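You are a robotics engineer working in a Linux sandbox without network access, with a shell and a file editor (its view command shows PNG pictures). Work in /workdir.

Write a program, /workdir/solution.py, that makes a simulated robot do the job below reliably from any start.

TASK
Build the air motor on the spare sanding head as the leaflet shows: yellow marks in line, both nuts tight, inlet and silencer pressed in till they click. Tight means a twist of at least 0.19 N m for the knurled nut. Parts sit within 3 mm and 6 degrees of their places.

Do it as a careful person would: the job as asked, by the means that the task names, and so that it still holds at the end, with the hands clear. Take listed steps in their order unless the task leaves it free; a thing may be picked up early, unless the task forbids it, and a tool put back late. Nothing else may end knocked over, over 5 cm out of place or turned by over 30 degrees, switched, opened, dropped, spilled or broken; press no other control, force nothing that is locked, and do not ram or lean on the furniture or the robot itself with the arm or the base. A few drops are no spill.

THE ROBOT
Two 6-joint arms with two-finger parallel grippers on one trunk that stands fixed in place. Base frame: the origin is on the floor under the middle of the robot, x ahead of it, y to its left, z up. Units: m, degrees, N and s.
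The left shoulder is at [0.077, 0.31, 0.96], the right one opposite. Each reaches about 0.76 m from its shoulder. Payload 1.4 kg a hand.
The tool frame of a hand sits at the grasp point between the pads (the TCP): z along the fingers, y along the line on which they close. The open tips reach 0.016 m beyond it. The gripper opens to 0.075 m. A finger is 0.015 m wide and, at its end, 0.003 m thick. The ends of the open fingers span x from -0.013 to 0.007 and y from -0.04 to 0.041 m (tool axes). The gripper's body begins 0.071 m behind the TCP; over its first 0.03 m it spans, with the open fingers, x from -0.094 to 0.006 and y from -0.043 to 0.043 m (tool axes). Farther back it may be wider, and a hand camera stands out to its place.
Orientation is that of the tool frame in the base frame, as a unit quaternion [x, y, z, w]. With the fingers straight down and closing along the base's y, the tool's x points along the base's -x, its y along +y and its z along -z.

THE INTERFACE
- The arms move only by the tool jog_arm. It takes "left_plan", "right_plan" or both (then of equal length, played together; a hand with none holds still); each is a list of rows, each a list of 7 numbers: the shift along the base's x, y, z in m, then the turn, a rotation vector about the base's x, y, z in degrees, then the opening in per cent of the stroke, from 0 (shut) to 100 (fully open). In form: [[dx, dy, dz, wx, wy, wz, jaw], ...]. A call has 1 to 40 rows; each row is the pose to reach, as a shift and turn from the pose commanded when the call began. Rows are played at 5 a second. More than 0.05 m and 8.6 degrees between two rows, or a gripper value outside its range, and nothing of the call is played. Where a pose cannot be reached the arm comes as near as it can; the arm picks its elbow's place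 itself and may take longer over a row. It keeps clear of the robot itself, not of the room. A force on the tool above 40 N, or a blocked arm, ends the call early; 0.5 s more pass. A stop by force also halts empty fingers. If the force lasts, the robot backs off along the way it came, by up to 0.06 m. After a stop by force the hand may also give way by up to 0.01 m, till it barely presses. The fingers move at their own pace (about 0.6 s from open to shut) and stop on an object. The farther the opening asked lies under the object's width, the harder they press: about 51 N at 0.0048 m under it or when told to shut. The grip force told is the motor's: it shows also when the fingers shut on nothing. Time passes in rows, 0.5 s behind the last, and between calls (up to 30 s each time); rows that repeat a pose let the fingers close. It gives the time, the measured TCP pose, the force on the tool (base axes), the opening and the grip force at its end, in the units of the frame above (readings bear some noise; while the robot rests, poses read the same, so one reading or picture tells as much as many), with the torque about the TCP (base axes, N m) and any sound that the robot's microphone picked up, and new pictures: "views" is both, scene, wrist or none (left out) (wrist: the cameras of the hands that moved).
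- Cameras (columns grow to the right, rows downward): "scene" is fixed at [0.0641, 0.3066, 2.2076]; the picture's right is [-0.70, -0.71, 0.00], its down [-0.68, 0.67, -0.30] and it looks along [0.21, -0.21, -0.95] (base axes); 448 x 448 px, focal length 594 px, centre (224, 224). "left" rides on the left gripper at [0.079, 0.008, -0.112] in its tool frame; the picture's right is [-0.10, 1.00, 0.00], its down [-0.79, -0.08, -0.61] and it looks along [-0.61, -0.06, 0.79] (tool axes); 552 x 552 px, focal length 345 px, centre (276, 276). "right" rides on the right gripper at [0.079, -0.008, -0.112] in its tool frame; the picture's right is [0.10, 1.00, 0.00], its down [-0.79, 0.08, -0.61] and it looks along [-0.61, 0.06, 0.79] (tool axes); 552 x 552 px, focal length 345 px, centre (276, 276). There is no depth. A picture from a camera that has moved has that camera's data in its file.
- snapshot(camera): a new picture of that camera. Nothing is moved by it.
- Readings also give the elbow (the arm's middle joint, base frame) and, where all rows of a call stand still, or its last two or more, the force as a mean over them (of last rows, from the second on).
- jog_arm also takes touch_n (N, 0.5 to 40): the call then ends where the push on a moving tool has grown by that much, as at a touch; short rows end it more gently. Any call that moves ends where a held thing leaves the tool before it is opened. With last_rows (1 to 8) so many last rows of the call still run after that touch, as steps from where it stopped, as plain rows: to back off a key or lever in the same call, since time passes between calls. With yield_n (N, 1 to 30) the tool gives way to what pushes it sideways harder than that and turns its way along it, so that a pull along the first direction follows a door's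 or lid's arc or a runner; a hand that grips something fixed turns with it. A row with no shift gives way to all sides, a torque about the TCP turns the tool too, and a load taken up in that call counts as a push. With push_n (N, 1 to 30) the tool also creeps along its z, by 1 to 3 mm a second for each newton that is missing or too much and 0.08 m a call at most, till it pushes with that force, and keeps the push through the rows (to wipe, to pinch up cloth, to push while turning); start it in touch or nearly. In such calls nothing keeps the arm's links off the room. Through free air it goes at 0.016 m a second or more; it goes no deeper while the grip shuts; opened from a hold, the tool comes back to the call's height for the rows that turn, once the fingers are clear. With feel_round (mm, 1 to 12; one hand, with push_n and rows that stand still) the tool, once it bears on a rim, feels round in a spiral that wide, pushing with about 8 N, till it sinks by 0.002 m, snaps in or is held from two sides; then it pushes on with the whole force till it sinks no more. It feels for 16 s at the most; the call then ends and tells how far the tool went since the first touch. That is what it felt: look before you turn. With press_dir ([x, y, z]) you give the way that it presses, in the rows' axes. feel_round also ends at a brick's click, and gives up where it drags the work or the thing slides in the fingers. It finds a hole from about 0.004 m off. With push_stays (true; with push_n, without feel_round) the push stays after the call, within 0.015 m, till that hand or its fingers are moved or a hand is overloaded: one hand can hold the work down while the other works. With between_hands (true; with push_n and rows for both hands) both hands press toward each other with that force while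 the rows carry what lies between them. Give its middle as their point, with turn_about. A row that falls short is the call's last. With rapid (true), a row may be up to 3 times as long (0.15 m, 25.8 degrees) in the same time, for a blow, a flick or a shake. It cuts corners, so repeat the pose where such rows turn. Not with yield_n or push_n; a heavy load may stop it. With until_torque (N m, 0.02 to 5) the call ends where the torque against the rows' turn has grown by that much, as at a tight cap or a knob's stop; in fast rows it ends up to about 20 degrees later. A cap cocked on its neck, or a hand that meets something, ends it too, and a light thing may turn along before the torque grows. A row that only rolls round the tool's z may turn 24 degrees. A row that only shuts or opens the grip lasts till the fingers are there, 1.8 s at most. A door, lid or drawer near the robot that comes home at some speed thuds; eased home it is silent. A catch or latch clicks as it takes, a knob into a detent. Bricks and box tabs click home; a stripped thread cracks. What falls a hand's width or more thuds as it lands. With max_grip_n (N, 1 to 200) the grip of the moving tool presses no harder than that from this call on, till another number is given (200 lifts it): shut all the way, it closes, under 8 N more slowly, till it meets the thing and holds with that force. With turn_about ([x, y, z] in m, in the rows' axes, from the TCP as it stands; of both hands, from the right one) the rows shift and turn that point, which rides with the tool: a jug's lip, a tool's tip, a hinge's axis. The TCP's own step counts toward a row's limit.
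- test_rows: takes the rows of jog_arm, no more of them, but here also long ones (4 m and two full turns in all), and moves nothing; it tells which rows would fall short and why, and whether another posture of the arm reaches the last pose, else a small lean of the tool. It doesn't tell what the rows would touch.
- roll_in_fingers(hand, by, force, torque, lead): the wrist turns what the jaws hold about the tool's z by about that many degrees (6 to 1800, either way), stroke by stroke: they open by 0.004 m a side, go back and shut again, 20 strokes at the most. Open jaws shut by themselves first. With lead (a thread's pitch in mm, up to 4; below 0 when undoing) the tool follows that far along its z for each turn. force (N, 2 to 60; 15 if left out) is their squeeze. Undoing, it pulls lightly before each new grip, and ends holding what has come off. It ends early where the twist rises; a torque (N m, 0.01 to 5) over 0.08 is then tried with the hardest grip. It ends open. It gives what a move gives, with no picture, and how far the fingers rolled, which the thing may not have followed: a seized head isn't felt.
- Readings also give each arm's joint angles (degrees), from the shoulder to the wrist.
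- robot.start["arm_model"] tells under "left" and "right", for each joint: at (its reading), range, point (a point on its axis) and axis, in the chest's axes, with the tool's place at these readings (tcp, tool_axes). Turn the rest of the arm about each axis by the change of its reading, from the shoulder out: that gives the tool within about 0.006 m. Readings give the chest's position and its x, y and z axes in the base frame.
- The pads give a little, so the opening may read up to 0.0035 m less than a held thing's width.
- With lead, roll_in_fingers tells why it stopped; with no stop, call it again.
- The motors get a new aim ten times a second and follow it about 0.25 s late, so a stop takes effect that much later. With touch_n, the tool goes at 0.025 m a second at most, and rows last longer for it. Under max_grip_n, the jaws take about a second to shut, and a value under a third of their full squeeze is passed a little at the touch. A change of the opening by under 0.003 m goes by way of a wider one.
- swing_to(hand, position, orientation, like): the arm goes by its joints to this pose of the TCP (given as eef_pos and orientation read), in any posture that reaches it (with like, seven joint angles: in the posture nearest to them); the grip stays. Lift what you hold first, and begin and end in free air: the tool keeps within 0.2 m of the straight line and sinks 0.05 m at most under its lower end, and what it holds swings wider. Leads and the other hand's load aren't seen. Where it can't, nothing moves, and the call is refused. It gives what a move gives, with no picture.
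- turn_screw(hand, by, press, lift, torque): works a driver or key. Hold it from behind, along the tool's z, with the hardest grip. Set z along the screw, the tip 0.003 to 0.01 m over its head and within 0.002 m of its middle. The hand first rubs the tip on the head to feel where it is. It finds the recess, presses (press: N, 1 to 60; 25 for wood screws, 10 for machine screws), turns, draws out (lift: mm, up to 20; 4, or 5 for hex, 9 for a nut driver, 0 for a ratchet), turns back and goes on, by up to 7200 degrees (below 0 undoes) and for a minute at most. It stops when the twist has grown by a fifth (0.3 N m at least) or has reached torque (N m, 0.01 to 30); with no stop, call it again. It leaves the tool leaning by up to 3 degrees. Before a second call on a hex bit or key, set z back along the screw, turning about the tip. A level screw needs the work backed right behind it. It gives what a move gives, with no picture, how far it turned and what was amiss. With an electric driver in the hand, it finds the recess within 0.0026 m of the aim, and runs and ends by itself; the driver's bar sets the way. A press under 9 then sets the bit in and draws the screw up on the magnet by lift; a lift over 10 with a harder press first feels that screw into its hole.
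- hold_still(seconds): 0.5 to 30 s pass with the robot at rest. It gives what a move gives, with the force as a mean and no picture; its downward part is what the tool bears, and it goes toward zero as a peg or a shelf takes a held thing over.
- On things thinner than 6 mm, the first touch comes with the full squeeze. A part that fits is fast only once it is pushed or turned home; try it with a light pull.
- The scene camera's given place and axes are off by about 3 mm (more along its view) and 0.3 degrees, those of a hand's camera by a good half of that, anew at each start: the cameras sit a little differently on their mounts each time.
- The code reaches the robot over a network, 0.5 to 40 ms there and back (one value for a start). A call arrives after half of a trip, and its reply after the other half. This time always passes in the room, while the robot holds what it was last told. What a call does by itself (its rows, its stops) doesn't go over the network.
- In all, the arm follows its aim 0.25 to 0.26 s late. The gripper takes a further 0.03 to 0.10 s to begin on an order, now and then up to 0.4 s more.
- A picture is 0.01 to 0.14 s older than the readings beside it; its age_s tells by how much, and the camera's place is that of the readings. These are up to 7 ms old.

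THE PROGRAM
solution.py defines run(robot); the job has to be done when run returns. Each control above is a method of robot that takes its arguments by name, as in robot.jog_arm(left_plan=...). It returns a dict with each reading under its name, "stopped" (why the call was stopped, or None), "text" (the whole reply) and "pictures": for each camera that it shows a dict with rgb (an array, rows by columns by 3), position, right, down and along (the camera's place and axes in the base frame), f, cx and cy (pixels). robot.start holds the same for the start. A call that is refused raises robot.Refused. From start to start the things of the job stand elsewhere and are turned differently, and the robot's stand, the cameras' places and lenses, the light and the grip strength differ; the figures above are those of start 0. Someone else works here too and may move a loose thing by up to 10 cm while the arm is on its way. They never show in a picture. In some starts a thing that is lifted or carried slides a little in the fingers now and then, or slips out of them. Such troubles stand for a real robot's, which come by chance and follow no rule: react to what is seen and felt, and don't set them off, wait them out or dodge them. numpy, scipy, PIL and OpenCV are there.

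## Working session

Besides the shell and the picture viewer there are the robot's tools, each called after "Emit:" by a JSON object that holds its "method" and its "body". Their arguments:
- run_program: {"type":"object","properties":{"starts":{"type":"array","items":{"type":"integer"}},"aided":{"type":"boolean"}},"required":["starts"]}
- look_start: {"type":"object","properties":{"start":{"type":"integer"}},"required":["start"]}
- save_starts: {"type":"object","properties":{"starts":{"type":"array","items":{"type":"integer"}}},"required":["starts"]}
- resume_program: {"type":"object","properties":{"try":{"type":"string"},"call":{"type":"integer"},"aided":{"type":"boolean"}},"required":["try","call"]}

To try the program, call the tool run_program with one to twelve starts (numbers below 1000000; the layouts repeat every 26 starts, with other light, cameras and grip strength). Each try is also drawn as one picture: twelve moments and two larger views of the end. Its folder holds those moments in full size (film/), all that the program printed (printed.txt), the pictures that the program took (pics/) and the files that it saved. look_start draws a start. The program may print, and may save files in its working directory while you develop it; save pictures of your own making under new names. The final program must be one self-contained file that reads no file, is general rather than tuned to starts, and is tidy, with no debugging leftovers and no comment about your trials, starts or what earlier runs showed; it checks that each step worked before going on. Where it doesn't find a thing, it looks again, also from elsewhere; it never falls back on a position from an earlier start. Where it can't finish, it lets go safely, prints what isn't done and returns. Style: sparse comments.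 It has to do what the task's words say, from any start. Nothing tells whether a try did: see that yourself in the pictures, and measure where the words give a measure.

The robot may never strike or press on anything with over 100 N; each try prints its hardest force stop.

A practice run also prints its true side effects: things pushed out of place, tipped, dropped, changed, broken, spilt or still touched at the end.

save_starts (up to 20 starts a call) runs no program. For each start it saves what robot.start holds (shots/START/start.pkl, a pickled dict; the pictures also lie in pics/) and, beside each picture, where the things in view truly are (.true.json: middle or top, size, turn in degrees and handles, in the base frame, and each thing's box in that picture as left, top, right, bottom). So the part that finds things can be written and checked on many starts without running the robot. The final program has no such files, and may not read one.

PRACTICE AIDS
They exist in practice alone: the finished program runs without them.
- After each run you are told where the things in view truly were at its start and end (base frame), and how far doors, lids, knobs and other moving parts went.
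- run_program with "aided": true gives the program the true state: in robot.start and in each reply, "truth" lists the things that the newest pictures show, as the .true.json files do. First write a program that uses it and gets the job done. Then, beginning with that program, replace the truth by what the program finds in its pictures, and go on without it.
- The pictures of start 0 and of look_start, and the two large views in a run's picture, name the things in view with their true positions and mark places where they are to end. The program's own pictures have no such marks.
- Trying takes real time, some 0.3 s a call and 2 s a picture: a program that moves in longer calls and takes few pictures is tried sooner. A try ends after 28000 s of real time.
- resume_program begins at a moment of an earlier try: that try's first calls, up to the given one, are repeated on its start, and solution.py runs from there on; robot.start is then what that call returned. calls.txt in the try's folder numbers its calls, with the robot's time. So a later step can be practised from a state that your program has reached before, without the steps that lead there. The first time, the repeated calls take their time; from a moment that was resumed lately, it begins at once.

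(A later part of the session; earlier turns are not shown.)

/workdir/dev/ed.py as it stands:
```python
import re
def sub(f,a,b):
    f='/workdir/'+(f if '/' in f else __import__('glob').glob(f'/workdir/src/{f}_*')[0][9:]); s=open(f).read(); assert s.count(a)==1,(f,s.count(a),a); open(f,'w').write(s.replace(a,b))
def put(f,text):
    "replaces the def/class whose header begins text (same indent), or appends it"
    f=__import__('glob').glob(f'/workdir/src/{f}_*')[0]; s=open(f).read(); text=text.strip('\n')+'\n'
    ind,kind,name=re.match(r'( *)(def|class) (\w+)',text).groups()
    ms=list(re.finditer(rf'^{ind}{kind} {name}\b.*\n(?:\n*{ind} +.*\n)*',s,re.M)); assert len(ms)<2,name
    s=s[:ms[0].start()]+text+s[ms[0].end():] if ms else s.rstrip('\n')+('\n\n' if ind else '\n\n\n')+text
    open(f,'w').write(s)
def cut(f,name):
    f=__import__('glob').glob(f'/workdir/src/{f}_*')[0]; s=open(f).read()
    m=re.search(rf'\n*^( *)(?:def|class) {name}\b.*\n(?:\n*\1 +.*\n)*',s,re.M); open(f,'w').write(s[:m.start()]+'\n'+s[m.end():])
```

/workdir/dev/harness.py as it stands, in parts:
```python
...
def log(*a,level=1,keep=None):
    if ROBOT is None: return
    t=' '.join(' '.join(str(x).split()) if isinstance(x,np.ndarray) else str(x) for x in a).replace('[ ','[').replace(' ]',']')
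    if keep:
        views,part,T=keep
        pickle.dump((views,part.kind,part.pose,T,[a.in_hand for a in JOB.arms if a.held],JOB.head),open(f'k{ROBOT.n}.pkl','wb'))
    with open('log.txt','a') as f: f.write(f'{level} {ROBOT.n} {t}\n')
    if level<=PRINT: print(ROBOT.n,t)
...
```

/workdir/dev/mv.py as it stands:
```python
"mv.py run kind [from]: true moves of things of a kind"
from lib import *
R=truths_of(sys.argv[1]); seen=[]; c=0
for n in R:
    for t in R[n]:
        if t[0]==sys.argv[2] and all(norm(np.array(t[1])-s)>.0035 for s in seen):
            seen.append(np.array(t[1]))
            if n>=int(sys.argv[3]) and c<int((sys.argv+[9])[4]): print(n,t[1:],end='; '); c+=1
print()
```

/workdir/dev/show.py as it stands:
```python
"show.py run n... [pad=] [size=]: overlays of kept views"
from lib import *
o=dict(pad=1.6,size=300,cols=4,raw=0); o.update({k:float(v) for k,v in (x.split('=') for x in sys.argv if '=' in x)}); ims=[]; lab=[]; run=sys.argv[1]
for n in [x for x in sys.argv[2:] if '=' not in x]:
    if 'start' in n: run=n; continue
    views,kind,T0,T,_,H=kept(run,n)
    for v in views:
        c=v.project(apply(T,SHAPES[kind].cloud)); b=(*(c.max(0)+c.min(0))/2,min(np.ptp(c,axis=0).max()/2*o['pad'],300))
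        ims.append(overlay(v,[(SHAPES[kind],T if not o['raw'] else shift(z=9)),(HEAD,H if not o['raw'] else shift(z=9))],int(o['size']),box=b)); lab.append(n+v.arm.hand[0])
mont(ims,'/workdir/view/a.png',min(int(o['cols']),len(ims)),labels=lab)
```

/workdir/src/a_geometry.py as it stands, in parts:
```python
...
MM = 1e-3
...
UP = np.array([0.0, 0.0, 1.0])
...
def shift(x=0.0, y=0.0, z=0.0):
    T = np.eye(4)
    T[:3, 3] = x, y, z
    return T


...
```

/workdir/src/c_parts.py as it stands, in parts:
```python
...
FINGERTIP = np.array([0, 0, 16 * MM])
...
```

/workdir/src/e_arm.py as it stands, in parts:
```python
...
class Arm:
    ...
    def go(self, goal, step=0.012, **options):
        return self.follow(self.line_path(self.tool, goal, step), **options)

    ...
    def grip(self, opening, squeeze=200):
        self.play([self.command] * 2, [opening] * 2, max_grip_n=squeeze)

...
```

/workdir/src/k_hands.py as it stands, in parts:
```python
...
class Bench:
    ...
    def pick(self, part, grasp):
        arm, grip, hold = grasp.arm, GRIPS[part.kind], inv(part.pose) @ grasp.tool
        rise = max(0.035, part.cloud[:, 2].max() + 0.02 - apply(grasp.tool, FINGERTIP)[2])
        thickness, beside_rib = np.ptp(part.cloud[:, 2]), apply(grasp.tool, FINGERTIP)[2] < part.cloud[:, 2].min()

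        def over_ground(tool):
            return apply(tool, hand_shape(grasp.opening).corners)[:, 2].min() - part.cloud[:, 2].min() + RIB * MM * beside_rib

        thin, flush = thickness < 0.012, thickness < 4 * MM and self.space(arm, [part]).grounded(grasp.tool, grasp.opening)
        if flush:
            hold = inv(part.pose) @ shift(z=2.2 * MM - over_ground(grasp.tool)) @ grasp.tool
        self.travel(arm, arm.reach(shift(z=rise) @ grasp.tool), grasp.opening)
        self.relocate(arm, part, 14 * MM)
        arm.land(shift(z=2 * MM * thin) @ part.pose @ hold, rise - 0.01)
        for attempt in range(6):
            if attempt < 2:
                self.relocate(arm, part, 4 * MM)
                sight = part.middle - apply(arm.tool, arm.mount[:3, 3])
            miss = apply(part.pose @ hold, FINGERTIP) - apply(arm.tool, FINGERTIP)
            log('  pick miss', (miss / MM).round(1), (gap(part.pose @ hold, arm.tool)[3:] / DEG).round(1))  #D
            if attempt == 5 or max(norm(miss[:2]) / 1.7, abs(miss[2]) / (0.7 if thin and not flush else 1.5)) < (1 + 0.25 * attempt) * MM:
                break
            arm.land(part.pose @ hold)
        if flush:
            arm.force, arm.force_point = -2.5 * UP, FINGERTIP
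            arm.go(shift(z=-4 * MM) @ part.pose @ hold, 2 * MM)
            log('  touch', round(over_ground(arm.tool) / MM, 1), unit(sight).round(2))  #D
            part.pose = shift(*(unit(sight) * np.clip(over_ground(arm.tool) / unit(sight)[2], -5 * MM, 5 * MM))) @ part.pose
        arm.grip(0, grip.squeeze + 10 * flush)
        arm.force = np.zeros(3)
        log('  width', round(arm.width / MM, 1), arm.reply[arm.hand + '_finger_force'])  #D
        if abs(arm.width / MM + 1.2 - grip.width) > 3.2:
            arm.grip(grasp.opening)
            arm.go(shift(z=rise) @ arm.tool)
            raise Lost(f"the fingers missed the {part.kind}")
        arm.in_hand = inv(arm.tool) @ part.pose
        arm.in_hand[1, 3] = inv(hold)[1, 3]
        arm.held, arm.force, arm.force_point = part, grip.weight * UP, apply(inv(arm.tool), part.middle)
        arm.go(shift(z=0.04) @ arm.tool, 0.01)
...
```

Emit:
{"method": "run_program", "body": {"starts": [107,95,98,79,84,106,94,78,85,86,87,90], "aided": true}}

```text
start 107: the program ran to its end; ended at 1898 s after 1024 calls; force stops 0; side effects: none; picture: runs/037_start107/film.png
truly, at the start (base frame, m): ball bearing middle [0.498, 0.162, 0.744], turned 65.0 degrees; ball bearing middle [0.556, -0.207, 0.744], turned -94.0 degrees; motor shaft middle [0.664, 0.241, 0.781], turned -82.0 degrees; end plate middle [0.405, 0.126, 0.745], turned -114.0 degrees; end plate middle [0.473, -0.215, 0.745], turned -91.0 degrees; rotor middle [0.573, 0.377, 0.755], turned -25.0 degrees; motor cylinder middle [0.593, 0.135, 0.755], turned 180.0 degrees; vane middle [0.554, 0.275, 0.761], turned -82.0 degrees; vane middle [0.585, 0.279, 0.761], turned -82.0 degrees; vane middle [0.617, 0.284, 0.761], turned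 -82.0 degrees; vane middle [0.649, 0.288, 0.761], turned -82.0 degrees; vane middle [0.68, 0.293, 0.761], turned -82.0 degrees; motor cover middle [0.348, -0.068, 0.754], turned -82.0 degrees; washer middle [0.507, -0.315, 0.757], turned -109.0 degrees; washer middle [0.492, -0.357, 0.757], turned -109.0 degrees; knurled nut middle [0.406, -0.387, 0.749], turned 95.0 degrees
truly, at the end (base frame, m): end plate middle [0.54, -0.052, 0.855], turned -90.0 degrees; end plate middle [0.54, -0.052, 0.815], turned -90.0 degrees; motor cylinder middle [0.54, -0.052, 0.835], turned -90.0 degrees; motor cover middle [0.54, -0.052, 0.873], turned -90.0 degrees; washer middle [0.54, -0.016, 0.877], turned -43.0 degrees; knurled nut middle [0.54, -0.088, 0.886], turned 49.0 degrees; knurled nut middle [0.54, -0.016, 0.886], turned -93.0 degrees; air inlet middle [0.523, -0.052, 0.899], turned 16.0 degrees; silencer middle [0.556, -0.052, 0.901], turned -56.0 degrees; parts board middle [0.565, -0.36, 0.75], turned -111.0 degrees; vane block middle [0.619, 0.262, 0.754], turned -81.0 degrees
the fingers missed the shaft; trying again
the fingers missed the shaft; trying again
the bearing is not where it was; trying again
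the fingers missed the washer; trying again
the arms came too close to each other; trying again
real 1994 cpu 238 calls 1024

start 95: the program ran to its end; ended at 1590 s after 917 calls; force stops 0; side effects: none; picture: runs/037_start95/film.png
truly, at the start (base frame, m): ball bearing middle [0.258, 0.015, 0.744], turned 173.0 degrees; ball bearing middle [0.297, -0.35, 0.744], turned -152.0 degrees; motor shaft middle [0.528, 0.298, 0.781], turned -93.0 degrees; end plate middle [0.33, 0.415, 0.745], turned 48.0 degrees; end plate middle [0.336, -0.492, 0.745], turned 46.0 degrees; rotor middle [0.717, 0.245, 0.755], turned 162.0 degrees; motor cylinder middle [0.512, 0.161, 0.755], turned 19.0 degrees; vane middle [0.426, 0.352, 0.761], turned -93.0 degrees; vane middle [0.458, 0.351, 0.761], turned -93.0 degrees; vane middle [0.49, 0.349, 0.761], turned -93.0 degrees; vane middle [0.522, 0.347, 0.761], turned -93.0 degrees; vane middle [0.554, 0.346, 0.761], turned -93.0 degrees; motor cover middle [0.675, -0.427, 0.754], turned 164.0 degrees; washer middle [0.407, -0.315, 0.757], turned -90.0 degrees; washer middle [0.407, -0.359, 0.757], turned -90.0 degrees; knurled nut middle [0.253, -0.114, 0.749], turned -177.0 degrees
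truly, at the end (base frame, m): end plate middle [0.44, -0.002, 0.855], turned -90.0 degrees; end plate middle [0.44, -0.002, 0.815], turned 90.0 degrees; motor cylinder middle [0.44, -0.002, 0.835], turned -90.0 degrees; motor cover middle [0.44, -0.002, 0.874], turned -90.0 degrees; washer middle [0.412, -0.29, 0.756], turned -3.0 degrees; washer middle [0.44, 0.034, 0.877], turned -55.0 degrees; knurled nut middle [0.253, -0.114, 0.749], turned -177.0 degrees; knurled nut middle [0.258, -0.286, 0.749], turned -51.0 degrees; air inlet middle [0.293, -0.158, 0.762], turned 114.0 degrees; silencer middle [0.533, -0.248, 0.764], turned -173.0 degrees; vane block middle [0.488, 0.327, 0.754], turned -93.0 degrees; parts board middle [0.478, -0.321, 0.75], turned -93.0 degrees
the fingers missed the washer; trying again
the fingers missed the washer; trying again
the fingers missed the washer; trying again
no washer is to be seen; trying again
no washer is to be seen; trying again
step 14 917 sol.Failure: no grasp takes the washer to its place

real 1920 cpu 396 calls 917

start 98: the program ran to its end; ended at 2649 s after 1496 calls; force stops 0; side effects: am nut0 on the floor; picture: runs/037_start98/film.png
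truly, at the start (base frame, m): ball bearing middle [0.297, -0.103, 0.744], turned 64.0 degrees; ball bearing middle [0.299, -0.011, 0.744], turned 40.0 degrees; motor shaft middle [0.568, 0.246, 0.781], turned -86.0 degrees; end plate middle [0.308, 0.243, 0.745], turned -12.0 degrees; end plate middle [0.292, -0.404, 0.745], turned 18.0 degrees; rotor middle [0.331, 0.097, 0.755], turned 108.0 degrees; motor cylinder middle [0.468, 0.108, 0.755], turned -158.0 degrees; vane middle [0.461, 0.287, 0.761], turned -86.0 degrees; vane middle [0.493, 0.29, 0.761], turned -86.0 degrees; vane middle [0.525, 0.292, 0.761], turned -86.0 degrees; vane middle [0.557, 0.295, 0.761], turned -86.0 degrees; vane middle [0.589, 0.297, 0.761], turned -86.0 degrees; motor cover middle [0.509, -0.303, 0.754], turned -90.0 degrees; washer middle [0.447, -0.402, 0.757], turned -94.0 degrees; washer middle [0.444, -0.446, 0.757], turned -94.0 degrees; knurled nut middle [0.275, -0.292, 0.749], turned 141.0 degrees
truly, at the end (base frame, m): end plate middle [0.44, -0.102, 0.855], turned -90.0 degrees; end plate middle [0.44, -0.102, 0.815], turned -90.0 degrees; motor cylinder middle [0.44, -0.102, 0.835], turned -90.0 degrees; motor cover middle [0.44, -0.102, 0.873], turned -91.0 degrees; washer middle [0.44, -0.138, 0.877], turned 28.0 degrees; washer middle [0.44, -0.066, 0.877], turned -58.0 degrees; knurled nut middle [0.11, -0.339, 0.009], turned 104.0 degrees; knurled nut middle [0.44, -0.066, 0.886], turned 65.0 degrees; air inlet middle [0.446, -0.27, 0.748], turned -152.0 degrees; silencer middle [0.435, -0.545, 0.764], turned -168.0 degrees; vane block middle [0.525, 0.27, 0.754], turned -85.0 degrees; parts board middle [0.513, -0.429, 0.75], turned -95.0 degrees
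the plate is not where it was; trying again
the plate slipped out of the fingers; trying again
the nut slipped out of the fingers; trying again
782 TROUBLE nut gone
no nut is to be seen; trying again
no nut is to be seen; trying again
no nut is to be seen; trying again
no nut is to be seen; trying again
no nut is to be seen; trying again
step 17 1496 sol.Lost: no nut is to be seen

real 2901 cpu 772 calls 1496

start 79: the program ran to its end; ended at 1966 s after 1061 calls; force stops 0; side effects: none; picture: runs/037_start79/film.png
truly, at the start (base frame, m): ball bearing middle [0.261, -0.044, 0.744], turned 109.0 degrees; ball bearing middle [0.389, -0.103, 0.744], turned -152.0 degrees; motor shaft middle [0.533, 0.367, 0.781], turned -98.0 degrees; end plate middle [0.319, 0.409, 0.745], turned 47.0 degrees; end plate middle [0.563, -0.413, 0.745], turned 178.0 degrees; rotor middle [0.67, 0.377, 0.755], turned -160.0 degrees; motor cylinder middle [0.398, 0.262, 0.755], turned 116.0 degrees; vane middle [0.437, 0.429, 0.761], turned -98.0 degrees; vane middle [0.468, 0.425, 0.761], turned -98.0 degrees; vane middle [0.5, 0.421, 0.761], turned -98.0 degrees; vane middle [0.532, 0.416, 0.761], turned -98.0 degrees; vane middle [0.563, 0.412, 0.761], turned -98.0 degrees; motor cover middle [0.309, -0.397, 0.754], turned 155.0 degrees; washer middle [0.417, -0.25, 0.757], turned -91.0 degrees; washer middle [0.416, -0.294, 0.757], turned -91.0 degrees; knurled nut middle [0.318, -0.21, 0.749], turned 152.0 degrees
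truly, at the end (base frame, m): end plate middle [0.44, 0.049, 0.815], turned -90.0 degrees; end plate middle [0.44, 0.048, 0.855], turned -90.0 degrees; motor cylinder middle [0.44, 0.048, 0.835], turned -90.0 degrees; motor cover middle [0.44, 0.048, 0.873], turned -90.0 degrees; washer middle [0.44, 0.084, 0.877], turned -40.0 degrees; knurled nut middle [0.44, 0.084, 0.886], turned 116.0 degrees; knurled nut middle [0.44, 0.012, 0.886], turned -41.0 degrees; air inlet middle [0.423, 0.048, 0.899], turned 18.0 degrees; silencer middle [0.456, 0.048, 0.901], turned -35.0 degrees; vane block middle [0.496, 0.399, 0.754], turned -98.0 degrees; parts board middle [0.485, -0.273, 0.75], turned -91.0 degrees
the vane is not in its slot; trying again
the cover is not where it was; trying again
the nut is not where it was; trying again
the nut is not where it was; trying again
no grasp takes the nut to its place; trying again
real 2179 cpu 268 calls 1061

start 84: the program ran to its end; ended at 2766 s after 1517 calls; force stops 0; side effects: none; picture: runs/037_start84/film.png
truly, at the start (base frame, m): ball bearing middle [0.245, -0.081, 0.744], turned -16.0 degrees; ball bearing middle [0.47, -0.496, 0.744], turned -75.0 degrees; motor shaft middle [0.558, 0.256, 0.781], turned -92.0 degrees; end plate middle [0.363, 0.116, 0.745], turned 69.0 degrees; end plate middle [0.414, -0.248, 0.745], turned -103.0 degrees; rotor middle [0.366, 0.264, 0.755], turned -164.0 degrees; motor cylinder middle [0.502, 0.163, 0.755], turned -140.0 degrees; vane middle [0.455, 0.309, 0.761], turned -92.0 degrees; vane middle [0.487, 0.308, 0.761], turned -92.0 degrees; vane middle [0.519, 0.307, 0.761], turned -92.0 degrees; vane middle [0.551, 0.306, 0.761], turned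 -92.0 degrees; vane middle [0.583, 0.305, 0.761], turned -92.0 degrees; motor cover middle [0.539, -0.217, 0.754], turned 110.0 degrees; washer middle [0.303, -0.393, 0.757], turned -81.0 degrees; washer middle [0.309, -0.437, 0.757], turned -81.0 degrees; knurled nut middle [0.242, -0.184, 0.749], turned 7.0 degrees
truly, at the end (base frame, m): end plate middle [0.44, -0.052, 0.855], turned 90.0 degrees; end plate middle [0.44, -0.051, 0.815], turned -90.0 degrees; motor cylinder middle [0.44, -0.051, 0.835], turned -90.0 degrees; motor cover middle [0.44, -0.051, 0.873], turned -90.0 degrees; washer middle [0.44, -0.016, 0.877], turned 56.0 degrees; washer middle [0.44, -0.088, 0.877], turned -140.0 degrees; knurled nut middle [0.44, -0.088, 0.886], turned 134.0 degrees; knurled nut middle [0.44, -0.016, 0.886], turned 9.0 degrees; air inlet middle [0.423, -0.051, 0.899], turned 169.0 degrees; silencer middle [0.456, -0.051, 0.901], turned -102.0 degrees; parts board middle [0.373, -0.405, 0.75], turned -81.0 degrees; vane block middle [0.513, 0.292, 0.754], turned -97.0 degrees
the rotor is not where it was; trying again
the vane is not in its slot; trying again
the arms came too close to each other; trying again
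the inlet is not where it was; trying again
the inlet is not where it was; trying again
983 TROUBLE inlet gone
the inlet is not where it was; trying again
no inlet is to be seen; trying again
no inlet is to be seen; trying again
the inlet is not where it was; trying again
the inlet cannot be put in as it is held; trying again
real 2867 cpu 471 calls 1517

start 106: the program ran to its end; ended at 2112 s after 1181 calls; force stops 0; side effects: none; picture: runs/037_start106/film.png
truly, at the start (base frame, m): ball bearing middle [0.385, -0.176, 0.744], turned -49.0 degrees; ball bearing middle [0.419, -0.261, 0.744], turned 32.0 degrees; motor shaft middle [0.641, 0.231, 0.781], turned -84.0 degrees; end plate middle [0.451, 0.127, 0.745], turned 11.0 degrees; end plate middle [0.387, 0.003, 0.745], turned 102.0 degrees; rotor middle [0.554, 0.447, 0.755], turned 9.0 degrees; motor cylinder middle [0.443, 0.34, 0.755], turned 71.0 degrees; vane middle [0.533, 0.269, 0.761], turned -84.0 degrees; vane middle [0.565, 0.272, 0.761], turned -84.0 degrees; vane middle [0.597, 0.276, 0.761], turned -84.0 degrees; vane middle [0.629, 0.279, 0.761], turned -84.0 degrees; vane middle [0.661, 0.282, 0.761], turned -84.0 degrees; motor cover middle [0.622, -0.226, 0.754], turned 16.0 degrees; washer middle [0.486, -0.352, 0.757], turned -124.0 degrees; washer middle [0.461, -0.388, 0.757], turned -124.0 degrees; knurled nut middle [0.377, -0.324, 0.749], turned -121.0 degrees
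truly, at the end (base frame, m): end plate middle [0.54, -0.052, 0.855], turned 90.0 degrees; end plate middle [0.54, -0.052, 0.815], turned 90.0 degrees; motor cylinder middle [0.54, -0.052, 0.835], turned -90.0 degrees; motor cover middle [0.54, -0.052, 0.873], turned -90.0 degrees; knurled nut middle [0.54, -0.016, 0.886], turned -48.0 degrees; knurled nut middle [0.54, -0.088, 0.886], turned -68.0 degrees; air inlet middle [0.675, -0.093, 0.762], turned 104.0 degrees; silencer middle [0.559, -0.366, 0.764], turned -68.0 degrees; parts board middle [0.531, -0.408, 0.75], turned -125.0 degrees; vane block middle [0.596, 0.254, 0.754], turned -84.0 degrees
the vane is not in its slot; trying again
the inlet is not where it was; trying again
the inlet is not where it was; trying again
the inlet is not where it was; trying again
the inlet is not where it was; trying again
the inlet is not where it was; trying again
step 19 1179 sol.Lost: the inlet is not where it was

real 2230 cpu 265 calls 1181

start 94: the program ran to its end; ended at 2205 s after 1265 calls; force stops 0; side effects: none; picture: runs/037_start94/film.png
truly, at the start (base frame, m): ball bearing middle [0.307, -0.058, 0.744], turned -10.0 degrees; ball bearing middle [0.349, -0.408, 0.744], turned -39.0 degrees; motor shaft middle [0.625, 0.279, 0.781], turned -90.0 degrees; end plate middle [0.315, 0.035, 0.745], turned 8.0 degrees; end plate middle [0.352, -0.289, 0.745], turned 16.0 degrees; rotor middle [0.617, 0.151, 0.755], turned 171.0 degrees; motor cylinder middle [0.524, 0.163, 0.755], turned 68.0 degrees; vane middle [0.521, 0.328, 0.761], turned -90.0 degrees; vane middle [0.553, 0.328, 0.761], turned -90.0 degrees; vane middle [0.585, 0.328, 0.761], turned -90.0 degrees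; vane middle [0.617, 0.328, 0.761], turned -90.0 degrees; vane middle [0.649, 0.328, 0.761], turned -90.0 degrees; motor cover middle [0.492, -0.225, 0.754], turned -1.0 degrees; washer middle [0.47, -0.383, 0.757], turned -86.0 degrees; washer middle [0.473, -0.426, 0.757], turned -86.0 degrees; knurled nut middle [0.586, -0.309, 0.749], turned 34.0 degrees
truly, at the end (base frame, m): end plate middle [0.49, -0.052, 0.855], turned 90.0 degrees; end plate middle [0.49, -0.052, 0.815], turned 90.0 degrees; motor cylinder middle [0.49, -0.052, 0.835], turned -90.0 degrees; motor cover middle [0.49, -0.052, 0.873], turned -90.0 degrees; washer middle [0.49, -0.016, 0.877], turned -49.0 degrees; knurled nut middle [0.49, -0.088, 0.886], turned 41.0 degrees; knurled nut middle [0.49, -0.016, 0.886], turned 27.0 degrees; air inlet middle [0.684, -0.075, 0.747], turned -166.0 degrees; silencer middle [0.674, -0.404, 0.748], turned -87.0 degrees; parts board middle [0.539, -0.4, 0.75], turned -86.0 degrees; vane block middle [0.582, 0.305, 0.754], turned -90.0 degrees
the fingers missed the inlet; trying again
no grasp takes the inlet to its place; trying again
no grasp takes the inlet to its place; trying again
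no inlet is to be seen; trying again
no inlet is to be seen; trying again
step 19 1265 sol.Lost: no inlet is to be seen

real 2366 cpu 428 calls 1265

start 78: the program ran to its end; ended at 1577 s after 805 calls; force stops 0; side effects: none; picture: runs/037_start78/film.png
truly, at the start (base frame, m): ball bearing middle [0.325, 0.25, 0.744], turned 60.0 degrees; ball bearing middle [0.341, -0.276, 0.744], turned 29.0 degrees; motor shaft middle [0.584, 0.328, 0.781], turned -85.0 degrees; end plate middle [0.417, 0.172, 0.745], turned -73.0 degrees; end plate middle [0.344, -0.154, 0.745], turned 108.0 degrees; rotor middle [0.323, 0.118, 0.755], turned 43.0 degrees; motor cylinder middle [0.311, 0.011, 0.755], turned 138.0 degrees; vane middle [0.476, 0.368, 0.761], turned -85.0 degrees; vane middle [0.508, 0.371, 0.761], turned -85.0 degrees; vane middle [0.54, 0.373, 0.761], turned -85.0 degrees; vane middle [0.572, 0.376, 0.761], turned -85.0 degrees; vane middle [0.603, 0.379, 0.761], turned -85.0 degrees; motor cover middle [0.349, -0.378, 0.754], turned -173.0 degrees; washer middle [0.456, -0.304, 0.757], turned -86.0 degrees; washer middle [0.459, -0.348, 0.757], turned -86.0 degrees; knurled nut middle [0.514, -0.471, 0.749], turned 106.0 degrees
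truly, at the end (base frame, m): end plate middle [0.49, -0.002, 0.855], turned -90.0 degrees; end plate middle [0.49, -0.002, 0.815], turned 90.0 degrees; motor cylinder middle [0.49, -0.002, 0.835], turned -90.0 degrees; motor cover middle [0.49, -0.002, 0.873], turned -90.0 degrees; washer middle [0.49, 0.034, 0.877], turned -47.0 degrees; washer middle [0.49, -0.038, 0.877], turned -32.0 degrees; knurled nut middle [0.49, 0.034, 0.886], turned 87.0 degrees; knurled nut middle [0.49, -0.038, 0.886], turned 43.0 degrees; air inlet middle [0.473, -0.002, 0.899], turned 75.0 degrees; silencer middle [0.506, -0.002, 0.901], turned 48.0 degrees; vane block middle [0.541, 0.351, 0.754], turned -85.0 degrees; parts board middle [0.526, -0.321, 0.75], turned -86.0 degrees
real 1898 cpu 125 calls 805

start 85: the program ran to its end; ended at 1522 s after 805 calls; force stops 0; side effects: none; picture: runs/037_start85/film.png
truly, at the start (base frame, m): ball bearing middle [0.334, 0.119, 0.744], turned -31.0 degrees; ball bearing middle [0.317, 0.04, 0.744], turned 115.0 degrees; motor shaft middle [0.579, 0.318, 0.781], turned -85.0 degrees; end plate middle [0.559, 0.23, 0.745], turned -176.0 degrees; end plate middle [0.371, -0.186, 0.745], turned -158.0 degrees; rotor middle [0.364, 0.372, 0.755], turned -138.0 degrees; motor cylinder middle [0.461, 0.457, 0.755], turned 18.0 degrees; vane middle [0.471, 0.358, 0.761], turned -85.0 degrees; vane middle [0.503, 0.36, 0.761], turned -85.0 degrees; vane middle [0.535, 0.363, 0.761], turned -85.0 degrees; vane middle [0.567, 0.366, 0.761], turned -85.0 degrees; vane middle [0.599, 0.369, 0.761], turned -85.0 degrees; motor cover middle [0.641, -0.206, 0.754], turned 42.0 degrees; washer middle [0.405,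 -0.369, 0.757], turned -82.0 degrees; washer middle [0.411, -0.413, 0.757], turned -82.0 degrees; knurled nut middle [0.314, -0.099, 0.749], turned 63.0 degrees
truly, at the end (base frame, m): end plate middle [0.49, -0.002, 0.815], turned 90.0 degrees; end plate middle [0.49, -0.002, 0.855], turned -90.0 degrees; motor cylinder middle [0.49, -0.001, 0.835], turned -90.0 degrees; motor cover middle [0.49, -0.002, 0.873], turned -89.0 degrees; washer middle [0.49, -0.038, 0.877], turned -52.0 degrees; washer middle [0.49, 0.034, 0.877], turned -59.0 degrees; knurled nut middle [0.49, 0.034, 0.886], turned 104.0 degrees; knurled nut middle [0.49, -0.038, 0.886], turned 101.0 degrees; air inlet middle [0.474, -0.002, 0.899], turned -11.0 degrees; silencer middle [0.506, -0.002, 0.901], turned -87.0 degrees; parts board middle [0.476, -0.382, 0.75], turned -82.0 degrees; vane block middle [0.536, 0.341, 0.754], turned -85.0 degrees
real 1655 cpu 114 calls 805

start 86: the program ran to its end; ended at 1712 s after 868 calls; force stops 0; side effects: none; picture: runs/037_start86/film.png
truly, at the start (base frame, m): ball bearing middle [0.217, 0.299, 0.744], turned 158.0 degrees; ball bearing middle [0.27, -0.452, 0.744], turned 34.0 degrees; motor shaft middle [0.45, 0.328, 0.781], turned -89.0 degrees; end plate middle [0.214, 0.019, 0.745], turned -174.0 degrees; end plate middle [0.288, -0.172, 0.745], turned -98.0 degrees; rotor middle [0.519, 0.471, 0.755], turned -76.0 degrees; motor cylinder middle [0.412, 0.177, 0.755], turned -163.0 degrees; vane middle [0.345, 0.375, 0.761], turned -89.0 degrees; vane middle [0.377, 0.376, 0.761], turned -89.0 degrees; vane middle [0.409, 0.376, 0.761], turned -89.0 degrees; vane middle [0.441, 0.377, 0.761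], turned -89.0 degrees; vane middle [0.473, 0.377, 0.761], turned -89.0 degrees; motor cover middle [0.467, -0.209, 0.754], turned 28.0 degrees; washer middle [0.351, -0.31, 0.757], turned -87.0 degrees; washer middle [0.354, -0.354, 0.757], turned -87.0 degrees; knurled nut middle [0.241, -0.087, 0.749], turned 87.0 degrees
truly, at the end (base frame, m): end plate middle [0.39, -0.001, 0.855], turned 90.0 degrees; end plate middle [0.39, -0.001, 0.815], turned -90.0 degrees; motor cylinder middle [0.39, -0.001, 0.835], turned -90.0 degrees; motor cover middle [0.39, -0.002, 0.873], turned -90.0 degrees; washer middle [0.39, 0.035, 0.877], turned -50.0 degrees; knurled nut middle [0.39, 0.034, 0.886], turned 108.0 degrees; knurled nut middle [0.39, -0.038, 0.886], turned 82.0 degrees; air inlet middle [0.374, -0.002, 0.899], turned 137.0 degrees; silencer middle [0.407, -0.002, 0.901], turned 48.0 degrees; vane block middle [0.409, 0.354, 0.754], turned -89.0 degrees; parts board middle [0.421, -0.328, 0.75], turned -87.0 degrees
the bearing is not where it was; trying again
the plate slipped out of the fingers; trying again
the cover slipped out of the fingers; trying again
real 1793 cpu 207 calls 868

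start 87: the program ran to its end; ended at 1679 s after 877 calls; force stops 0; side effects: none; picture: runs/037_start87/film.png
truly, at the start (base frame, m): ball bearing middle [0.342, 0.112, 0.744], turned 59.0 degrees; ball bearing middle [0.355, -0.185, 0.744], turned -125.0 degrees; motor shaft middle [0.696, 0.252, 0.781], turned -91.0 degrees; end plate middle [0.379, 0.292, 0.745], turned 63.0 degrees; end plate middle [0.312, 0.01, 0.745], turned -103.0 degrees; rotor middle [0.586, 0.182, 0.755], turned 23.0 degrees; motor cylinder middle [0.483, 0.193, 0.755], turned -84.0 degrees; vane middle [0.593, 0.303, 0.761], turned -91.0 degrees; vane middle [0.625, 0.302, 0.761], turned -91.0 degrees; vane middle [0.657, 0.301, 0.761], turned -91.0 degrees; vane middle [0.689, 0.301, 0.761], turned -91.0 degrees; vane middle [0.721, 0.3, 0.761], turned -91.0 degrees; motor cover middle [0.541, -0.463, 0.754], turned -20.0 degrees; washer middle [0.477, -0.291, 0.757], turned -86.0 degrees; washer middle [0.48, -0.335, 0.757], turned -86.0 degrees; knurled nut middle [0.306, -0.349, 0.749], turned -19.0 degrees
truly, at the end (base frame, m): end plate middle [0.49, -0.002, 0.855], turned -90.0 degrees; end plate middle [0.49, -0.002, 0.815], turned -90.0 degrees; motor cylinder middle [0.49, -0.002, 0.835], turned -90.0 degrees; motor cover middle [0.49, -0.001, 0.873], turned -91.0 degrees; washer middle [0.49, 0.034, 0.877], turned -50.0 degrees; washer middle [0.49, -0.038, 0.877], turned -67.0 degrees; knurled nut middle [0.49, -0.038, 0.886], turned 83.0 degrees; knurled nut middle [0.49, 0.034, 0.886], turned 127.0 degrees; air inlet middle [0.474, -0.001, 0.899], turned 91.0 degrees; silencer middle [0.507, -0.002, 0.901], turned -174.0 degrees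; parts board middle [0.546, -0.308, 0.75], turned -86.0 degrees; vane block middle [0.655, 0.28, 0.754], turned -91.0 degrees
the fingers missed the shaft; trying again
real 1883 cpu 164 calls 877

start 90: the program ran to its end; ended at 1526 s after 773 calls; force stops 0; side effects: none; picture: runs/037_start90/film.png
truly, at the start (base frame, m): ball bearing middle [0.292, 0.223, 0.744], turned 38.0 degrees; ball bearing middle [0.231, -0.137, 0.744], turned 124.0 degrees; motor shaft middle [0.469, 0.212, 0.781], turned -97.0 degrees; end plate middle [0.387, 0.114, 0.745], turned 159.0 degrees; end plate middle [0.36, -0.581, 0.745], turned -174.0 degrees; rotor middle [0.527, -0.092, 0.755], turned 170.0 degrees; motor cylinder middle [0.223, 0.053, 0.755], turned 127.0 degrees; vane middle [0.371, 0.273, 0.761], turned -97.0 degrees; vane middle [0.403, 0.269, 0.761], turned -97.0 degrees; vane middle [0.435, 0.265, 0.761], turned -97.0 degrees; vane middle [0.467, 0.262, 0.761], turned -97.0 degrees; vane middle [0.499, 0.258, 0.761], turned -97.0 degrees; motor cover middle [0.377, -0.263, 0.754], turned 54.0 degrees; washer middle [0.272, -0.439, 0.757], turned -91.0 degrees; washer middle [0.271, -0.483, 0.757], turned -91.0 degrees; knurled nut middle [0.537, -0.23, 0.749], turned 94.0 degrees
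truly, at the end (base frame, m): end plate middle [0.39, -0.102, 0.855], turned 90.0 degrees; end plate middle [0.39, -0.102, 0.815], turned -91.0 degrees; motor cylinder middle [0.39, -0.102, 0.835], turned -90.0 degrees; motor cover middle [0.39, -0.101, 0.873], turned -90.0 degrees; washer middle [0.39, -0.138, 0.877], turned -164.0 degrees; washer middle [0.39, -0.066, 0.877], turned -162.0 degrees; knurled nut middle [0.39, -0.138, 0.886], turned 23.0 degrees; knurled nut middle [0.39, -0.066, 0.886], turned -105.0 degrees; air inlet middle [0.373, -0.101, 0.899], turned -43.0 degrees; silencer middle [0.406, -0.102, 0.901], turned -48.0 degrees; vane block middle [0.432, 0.244, 0.754], turned -97.0 degrees; parts board middle [0.339, -0.462, 0.75], turned -92.0 degrees
real 1693 cpu 135 calls 773
```

```bash
cd /workdir/dev; ./st 037_start95 14 2 | grep -v camera | head -50; python3 mv.py 037_start95 washer 0 12;  ./st 037_start107 13 2 | grep -v camera | head -14;  ./st 037_start107 14 2 | grep -v camera | head -14
```

```text
456 STEP 14 1019 None
456 FETCH washer [.411 -.314 .756] right 1.83 pitch 15
458 relocate washer [-.6 -.1 0 .1 0 0] 1.0 48
460 relocate washer [-.2 -.1 0 -.2 .1 0] 1.0 48
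460 pick miss [2.7 -1.1 -1.6] [.1 0 0]
462 relocate washer [0 0 0 -.2 -.1 0] 1.0 48
462 pick miss [-.2 1.2 .4] [-.1 -.5 -.1]
463 touch .9 [.74 .03 -.68]
464 width 9.0 32.2
466 TROUBLE the fingers missed the washer
504 STOCK missing [] [('washer', .67, 0)]
504 FETCH washer [.411 -.309 .756] right 1.83 pitch 15
506 relocate washer [1.2 0 0 .1 0 0] .15 48
508 relocate washer [-.8 -.2 0 -.1 -.1 0] .33 48
508 pick miss [1.8 .8 -1.8] [.2 -.2 -.2]
510 relocate washer [.1 0 0 0 0 0] .19 48
510 pick miss [.4 -.8 .2] [-.1 -.4 -.1]
511 touch .8 [.74 .04 -.67]
512 width 9.0 36.0
514 TROUBLE the fingers missed the washer
550 STOCK missing [] [('washer', .68, 0)]
550 FETCH washer [.411 -.3 .756] right 1.78 pitch 20
552 relocate washer [1.4 -.7 0 .2 .1 0] .24 48
554 relocate washer [1.6 1.1 0 0 .2 0] .22 48
554 pick miss [1.1 .7 -2.1] [.4 -.3 .2]
556 relocate washer [.8 -.5 0 0 .3 0] .22 48
556 pick miss [2. -1.1 .3] [.3 -.2 -.2]
557 pick miss [.5 1.6 .1] [0 -.3 .2]
558 touch 1.2 [.8 .05 -.6]
559 width 9.1 31.5
561 TROUBLE the fingers missed the washer
597 STOCK missing ['washer'] []
647 STOCK missing ['washer'] []
681 STOCK missing ['washer'] []
681 TROUBLE no washer is to be seen
715 STOCK missing ['washer'] []
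765 STOCK missing ['washer'] []
799 STOCK missing ['washer'] []
799 TROUBLE no washer is to be seen
833 STOCK missing ['washer'] []
883 STOCK missing ['washer'] []
917 STOCK missing [] [('washer', .75, 0)]
917 TROUBLE no grasp takes the washer to its place
917 Traceback (most recent call last):
1 ([0.407, -0.315, 0.757], [0.756, 0.758], -90.0); 1 ([0.407, -0.359, 0.757], [0.756, 0.758], -90.0); 443 ([0.406, -0.358, 0.796], [0.795, 0.798], -91.0); 445 ([0.439, 0.036, 0.916], [0.914, 0.918], -55.0); 446 ([0.44, 0.033, 0.897], [0.895, 0.898], -55.0); 449 ([0.439, 0.034, 0.885], [0.884, 0.887], -55.0); 453 ([0.44, 0.034, 0.877], [0.876, 0.878], -55.0); 464 ([0.408, -0.311, 0.756], [0.745, 0.767], -3.0); 465 ([0.41, -0.305, 0.756], [0.745, 0.767], -1.0); 513 ([0.41, -0.296, 0.756], [0.745, 0.767], 13.0); 560 ([0.412, -0.289, 0.756], [0.745, 0.767], 19.0); 
550 STEP 13 1102 None
550 FETCH washer [.511 -.314 .756] right 1.32 pitch 35
552 relocate washer [.2 -.1 0 0 .3 0] 1.0 48
554 relocate washer [-.3 -.2 0 .2 .1 0] .92 48
554 pick miss [3. .2 -.5] [.6 -.1 -.1]
556 relocate washer [.1 -.1 0 -.1 .1 0] .94 48
556 pick miss [.2 .6 -1.] [.3 -.2 0]
557 touch .1 [.81 -.44 -.39]
558 width 15.2 24.7
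564 held [.4 0 -.2 0 .1 0] .87 38
564 engage [1.5 3.2 -9.9 .4 0 0] .9
567 held [0 .1 .1 -.1 0 .1] .84 32
567 engage [.7 .6 6. .1 -.8 0] .8
572 inspect [-.2 -.4 .3 .3 -.3 -.1] .93 76
572 STEP 14 1142 None
572 FETCH washer [.499 -.356 .758] right 1.52 pitch 30
574 relocate washer [-.1 .2 0 .3 .1 0] 1.0 48
576 relocate washer [-.2 -.2 0 .2 .3 0] .92 48
576 pick miss [2. -1.3 -1.1] [.1 .4 -.2]
578 relocate washer [-.1 .1 0 -.3 .3 0] .94 48
578 pick miss [2. .9 1.3] [-.1 .1 -.1]
579 pick miss [.9 0 -1.5] [.2 -.3 -.1]
580 touch .6 [.85 -.28 -.45]
581 width 9.3 30.7
582 STOP None ["right hand out of reach, approached as far as the arm can: row 1 (row 1: the arm can't take that pose from this po
585 TROUBLE the fingers missed the washer
623 STOCK missing [] []
623 FETCH washer [.502 -.342 .748] right .62 pitch 25
```

```bash
cd /workdir/dev; python3 - <<'EOF'
from ed import *
sub('k','''        if flush:
            arm.force, arm.force_point = -2.5 * UP, FINGERTIP
''','''        if flush:
            arm.grip((grip.width + 8) * MM)
            arm.force, arm.force_point = -2.5 * UP, FINGERTIP
''')
sub('k','''        arm.grip(0, grip.squeeze + 10 * flush)
''','''        if flush and beside_rib:
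            arm.force = np.zeros(3)
            arm.go(shift(z=1.2 * MM) @ arm.tool, ease=True)
        arm.grip(0, grip.squeeze + 10 * flush)
''')
sub('k','''log('  width', round(arm.width / MM, 1),''','''log('  width', round(arm.width / MM, 1), round(over_ground(arm.tool) / MM, 1),''')
EOF
./lg 037_start98 690 784 2 | grep -v -E "camera|land|stroke" | cut -c1-130 | tail -42; python3 mv.py 037_start98 nut 690 14
```

```text
697 inspect [-.2 -.8 0 -.4 -.2 127.4] .8 170
707 inspect [-.1 .1 .1 -.3 0 127.4] .78 170
707 STEP 17 1410 None
707 FETCH nut [.27 -.29 .74] right 1.88 pitch -5
709 relocate nut [3.4 -.1 -1.3 0 0 0] .86 77
711 relocate nut [.5 -.3 -.4 0 0 0] .78 78
711 pick miss [1.7 .6 .9] [.1 -.1 -.3]
713 relocate nut [.3 -.1 -.4 0 -.1 0] .76 78
713 pick miss [.5 .2 .7] [.3 -.2 -.2]
714 width 24.4 18.9
716 heard: thud
716 STOP stopped in row 12 (right hand): the held thing left the tool; the commanded pose is now the measured one []
718 TROUBLE the nut slipped out of the fingers
756 STOCK missing [] []
756 FETCH nut [.293 -.267 .74] right 1.88 pitch -5
758 relocate nut [3.3 .3 -3.7 0 0 0] .75 78
760 relocate nut [1.2 .2 -1. 0 0 0] .56 78
760 pick miss [2.8 .5 -.4] [.1 -.1 -.4]
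762 relocate nut [.5 -.3 -.7 0 0 0] .61 78
762 pick miss [.6 .7 -.7] [.1 .1 -.2]
763 width 23.5 18.6
768 held [0 0 1.1 .1 3.9 0] .81 56
768 engage [.6 .3 -5.4 3.1 2.3 0] 1.1
772 held [.2 0 -.2 0 .3 0] .78 55
772 engage [3.1 3.4 7.2 1.1 -1. 0] 1.2
775 heard: thud
777 inspect [-.1 .2 5.2 -.3 -.1 -.1] .13 76
778 heard: thud, thud, thud
779 inspect [0 .2 5.9 -.3 -.2 -.1] .18 88
782 inspect [.3 .1 3.8 .1 .4 -.1] .18 92
782 TROUBLE nut gone
702 ([0.44, -0.066, 0.886], [0.877, 0.896], 66.0); 715 ([0.273, -0.293, 0.788], [0.779, 0.797], 142.0); 716 ([0.299, -0.269, 0.749], [0.74, 0.758], 147.0); 764 ([0.298, -0.27, 0.789], [0.78, 0.798], 147.0); 765 ([0.438, -0.139, 0.923], [0.914, 0.932], -89.0); 766 ([0.44, -0.14, 0.912], [0.903, 0.921], -90.0); 770 ([0.438, -0.143, 0.899], [0.889, 0.91], -90.0); 774 ([0.433, -0.152, 0.89], [0.872, 0.907], -82.0); 775 ([0.254, -0.357, 0.754], [0.74, 0.768], -5.0); 776 ([0.25, -0.365, 0.755], [0.736, 0.775], -24.0); 777 ([0.24, -0.399, 0.752], [0.736, 0.769], -33.0); 778 ([0.11, -0.339, 0.009], [0.0, 0.018], 104.0); 
```

```bash
cd /workdir/dev; python3 show.py 037_start98 713 762 768 772 pad=1.8 size=260
```

```text
(no output)
```

View /workdir/view/a.png

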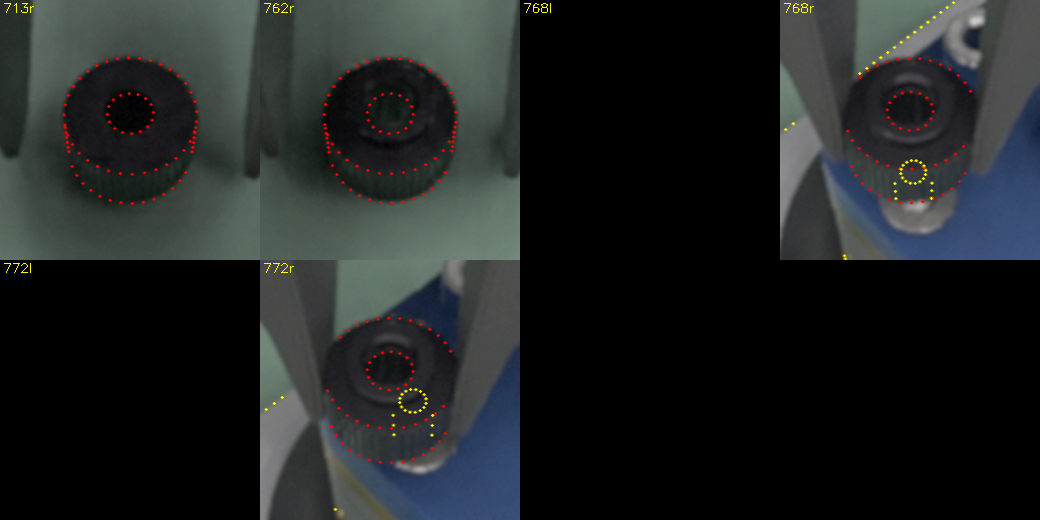

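```bash
cd /workdir/dev; for s in 106 94 84; do echo == $s; ./st 037_start$s 19 2 | grep -v -E "camera|mate" | head -$([ $s = 84 ] && echo 62 || echo 14); python3 mv.py 037_start$s inlet 0 16; done
```

```text
== 106
886 STEP 19 1817 None
886 FETCH inlet [.673 -.094 .74] right .62 pitch 45
888 relocate inlet [12. 2.2 .4 0 0 0] .44 93
888 TROUBLE the inlet is not where it was
925 STOCK missing ['inlet'] []
975 STOCK missing [] []
975 FETCH inlet [.672 -.094 .74] right .62 pitch 45
977 relocate inlet [2.6 6.4 1.2 0 .1 0] .36 70
977 TROUBLE the inlet is not where it was
1013 STOCK missing ['inlet'] []
1063 STOCK missing [] []
1063 FETCH inlet [.672 -.093 .74] right .6 pitch 45
1065 relocate inlet [.6 6.9 1.5 -.1 0 0] .37 63
1065 TROUBLE the inlet is not where it was
37 ([0.675, -0.093, 0.762], [0.74, 0.784], 104.0); 
== 94
746 STEP 19 1477 None
746 FETCH inlet [.597 -.127 .74] right 1.78 pitch 45
748 relocate inlet [-1.8 -7.5 2.8 0 .1 0] .65 92
750 relocate inlet [-.5 -.5 -1.2 .1 .1 0] .65 95
750 pick miss [-2.9 1. -3.2] [.1 .5 .3]
752 relocate inlet [-.5 -.2 -.2 0 0 0] .54 70
752 pick miss [.3 0 1.] [0 .3 .2]
753 width .1 38.7
755 TROUBLE the fingers missed the inlet
793 STOCK missing [] [('silencer', .78, 90), ('inlet', .67, 90)]
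793 TROUBLE no grasp takes the inlet to its place
827 STOCK missing ['inlet'] [('silencer', .79, 90)]
877 STOCK missing ['inlet'] [('silencer', .86, 90)]
911 STOCK missing [] [('silencer', .9, 90), ('inlet', .68, 90)]
4 ([0.606, -0.127, 0.762], [0.74, 0.784], -150.0); 753 ([0.684, -0.075, 0.747], [0.738, 0.757], -166.0); 
== 84
864 STEP 19 1847 None
864 FETCH inlet [.323 -.275 .74] right 1.89 pitch -5
866 relocate inlet [-.3 -.1 .2 -.1 .1 0] .56 79
868 relocate inlet [-.4 -.3 .4 -.1 0 0] .43 80
868 TROUBLE the inlet is not where it was
904 STOCK missing [] []
904 FETCH inlet [.324 -.275 .74] right 1.89 pitch -5
906 relocate inlet [-1. -.7 .4 -.1 .1 0] .54 79
908 relocate inlet [.9 .4 .2 0 0 0] .42 80
908 TROUBLE the inlet is not where it was
944 STOCK missing [] []
944 FETCH inlet [.323 -.275 .74] right 1.89 pitch -5
946 relocate inlet [-.5 0 -.2 0 0 0] .6 78
948 relocate inlet [1.4 .3 -.2 -.1 0 0] .47 80
948 pick miss [.9 1.3 -1.2] [.1 0 .4]
949 width 13.4 39.2
954 held [7.6 -.2 1.2 .4 10.6 0] .55 65
954 engage [-4.8 6.6 -5.8 6. 8.4 -.1] 1.9
958 held [-5.4 -.3 .4 .5 -6.7 0] .66 60
958 engage [3. -1.1 3.7 -3.8 -5.1 0] 1.9
963 held [-.8 -.1 .9 .2 -.2 0] .7 60
963 engage [2.2 2.1 -6.4 -.1 -.6 0] 1.9
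966 held [-.5 0 .5 0 -.2 0] .62 60
966 engage [1.8 3.1 4.2 .8 -.5 0] 1.9
968 slide [.7 -1.3 7.5 0 -.6 .1] 0
970 slide [1.2 -.5 7. -.1 -.8 .3] 0
970 push 8
971 push 16
972 push 24
975 heard: thud, thud
978 inspect [.4 -.4 -.8 .6 .6 .2] .36 80
980 inspect [-.1 0 -.3 .2 .1 .2] .32 81
983 inspect [-.2 .3 -1.5 -.2 -.6 .2] .31 81
983 TROUBLE inlet gone
1018 STOCK missing ['inlet'] []
1068 STOCK missing [] [('inlet', .72, 90)]
1068 ASIDE silencer [.604 -.412 .74] [.43 -.28] right 1.84
1070 relocate silencer [.8 -1.3 -.2 0 0 0] .69 105
1072 relocate silencer [.5 .2 -.8 -.1 .1 0] .85 108
1072 pick miss [-.4 2.2 -2.2] [.1 .5 .2]
1074 relocate silencer [.5 .1 -.3 0 .1 0] .82 101
1074 pick miss [2.5 -.4 1.6] [.3 0 .1]
1075 pick miss [1.1 .6 .4] [.1 0 .1]
1076 width 14.8 36.7
1083 relocate silencer [-.3 .2 -1.7 .3 0 0] .83 108
1084 DETOUR inlet [.593 -.413 .747] [.39 .14] 90 right 1.66
1086 relocate inlet [0 0 0 0 0 0] .0 71
1086 TROUBLE the inlet is not where it was
1122 STOCK missing ['inlet'] []
1172 STOCK missing ['inlet'] []
1206 STOCK missing ['inlet'] []
1206 TROUBLE no inlet is to be seen
1240 STOCK missing ['inlet'] []
1290 STOCK missing ['inlet'] []
1324 STOCK missing ['inlet'] []
1324 TROUBLE no inlet is to be seen
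1358 STOCK missing ['inlet'] []
1408 STOCK missing [] [('inlet', .72, 90)]
1408 DETOUR inlet [.235 .059 .747] [.3 .16] 90 right 1.76
1410 relocate inlet [-.9 .5 .4 0 0 1.3] .56 83
1412 relocate inlet [1.6 -.3 .8 0 0 -1.] .58 81
1412 pick miss [1.1 1. 1.3] [-.1 .1 -1.4]
4 ([0.316, -0.276, 0.762], [0.74, 0.784], 101.0); 950 ([0.314, -0.277, 0.801], [0.779, 0.823], 102.0); 951 ([0.424, -0.054, 0.931], [0.909, 0.953], -119.0); 952 ([0.424, -0.055, 0.917], [0.895, 0.939], -119.0); 956 ([0.424, -0.053, 0.908], [0.885, 0.931], -119.0); 974 ([0.428, -0.054, 0.909], [0.887, 0.932], -118.0); 975 ([0.257, 0.059, 0.748], [0.737, 0.758], 72.0); 976 ([0.255, 0.053, 0.748], [0.74, 0.756], -107.0); 1414 ([0.254, 0.05, 0.785], [0.776, 0.793], -92.0); 1415 ([0.314, 0.139, 0.787], [0.779, 0.796], -124.0); 1416 ([0.312, 0.139, 0.747], [0.738, 0.756], -119.0); 1465 ([0.31, 0.142, 0.847], [0.838, 0.857], 45.0); 1466 ([0.298, 0.311, 0.991], [0.978, 1.004], 123.0); 1467 ([0.411, 0.159, 0.787], [0.778, 0.796], -1.0); 1468 ([0.411, 0.159, 0.747], [0.738, 0.757], -1.0); 1481 ([0.422, -0.05, 0.928], [0.906, 0.95], 170.0); 
```

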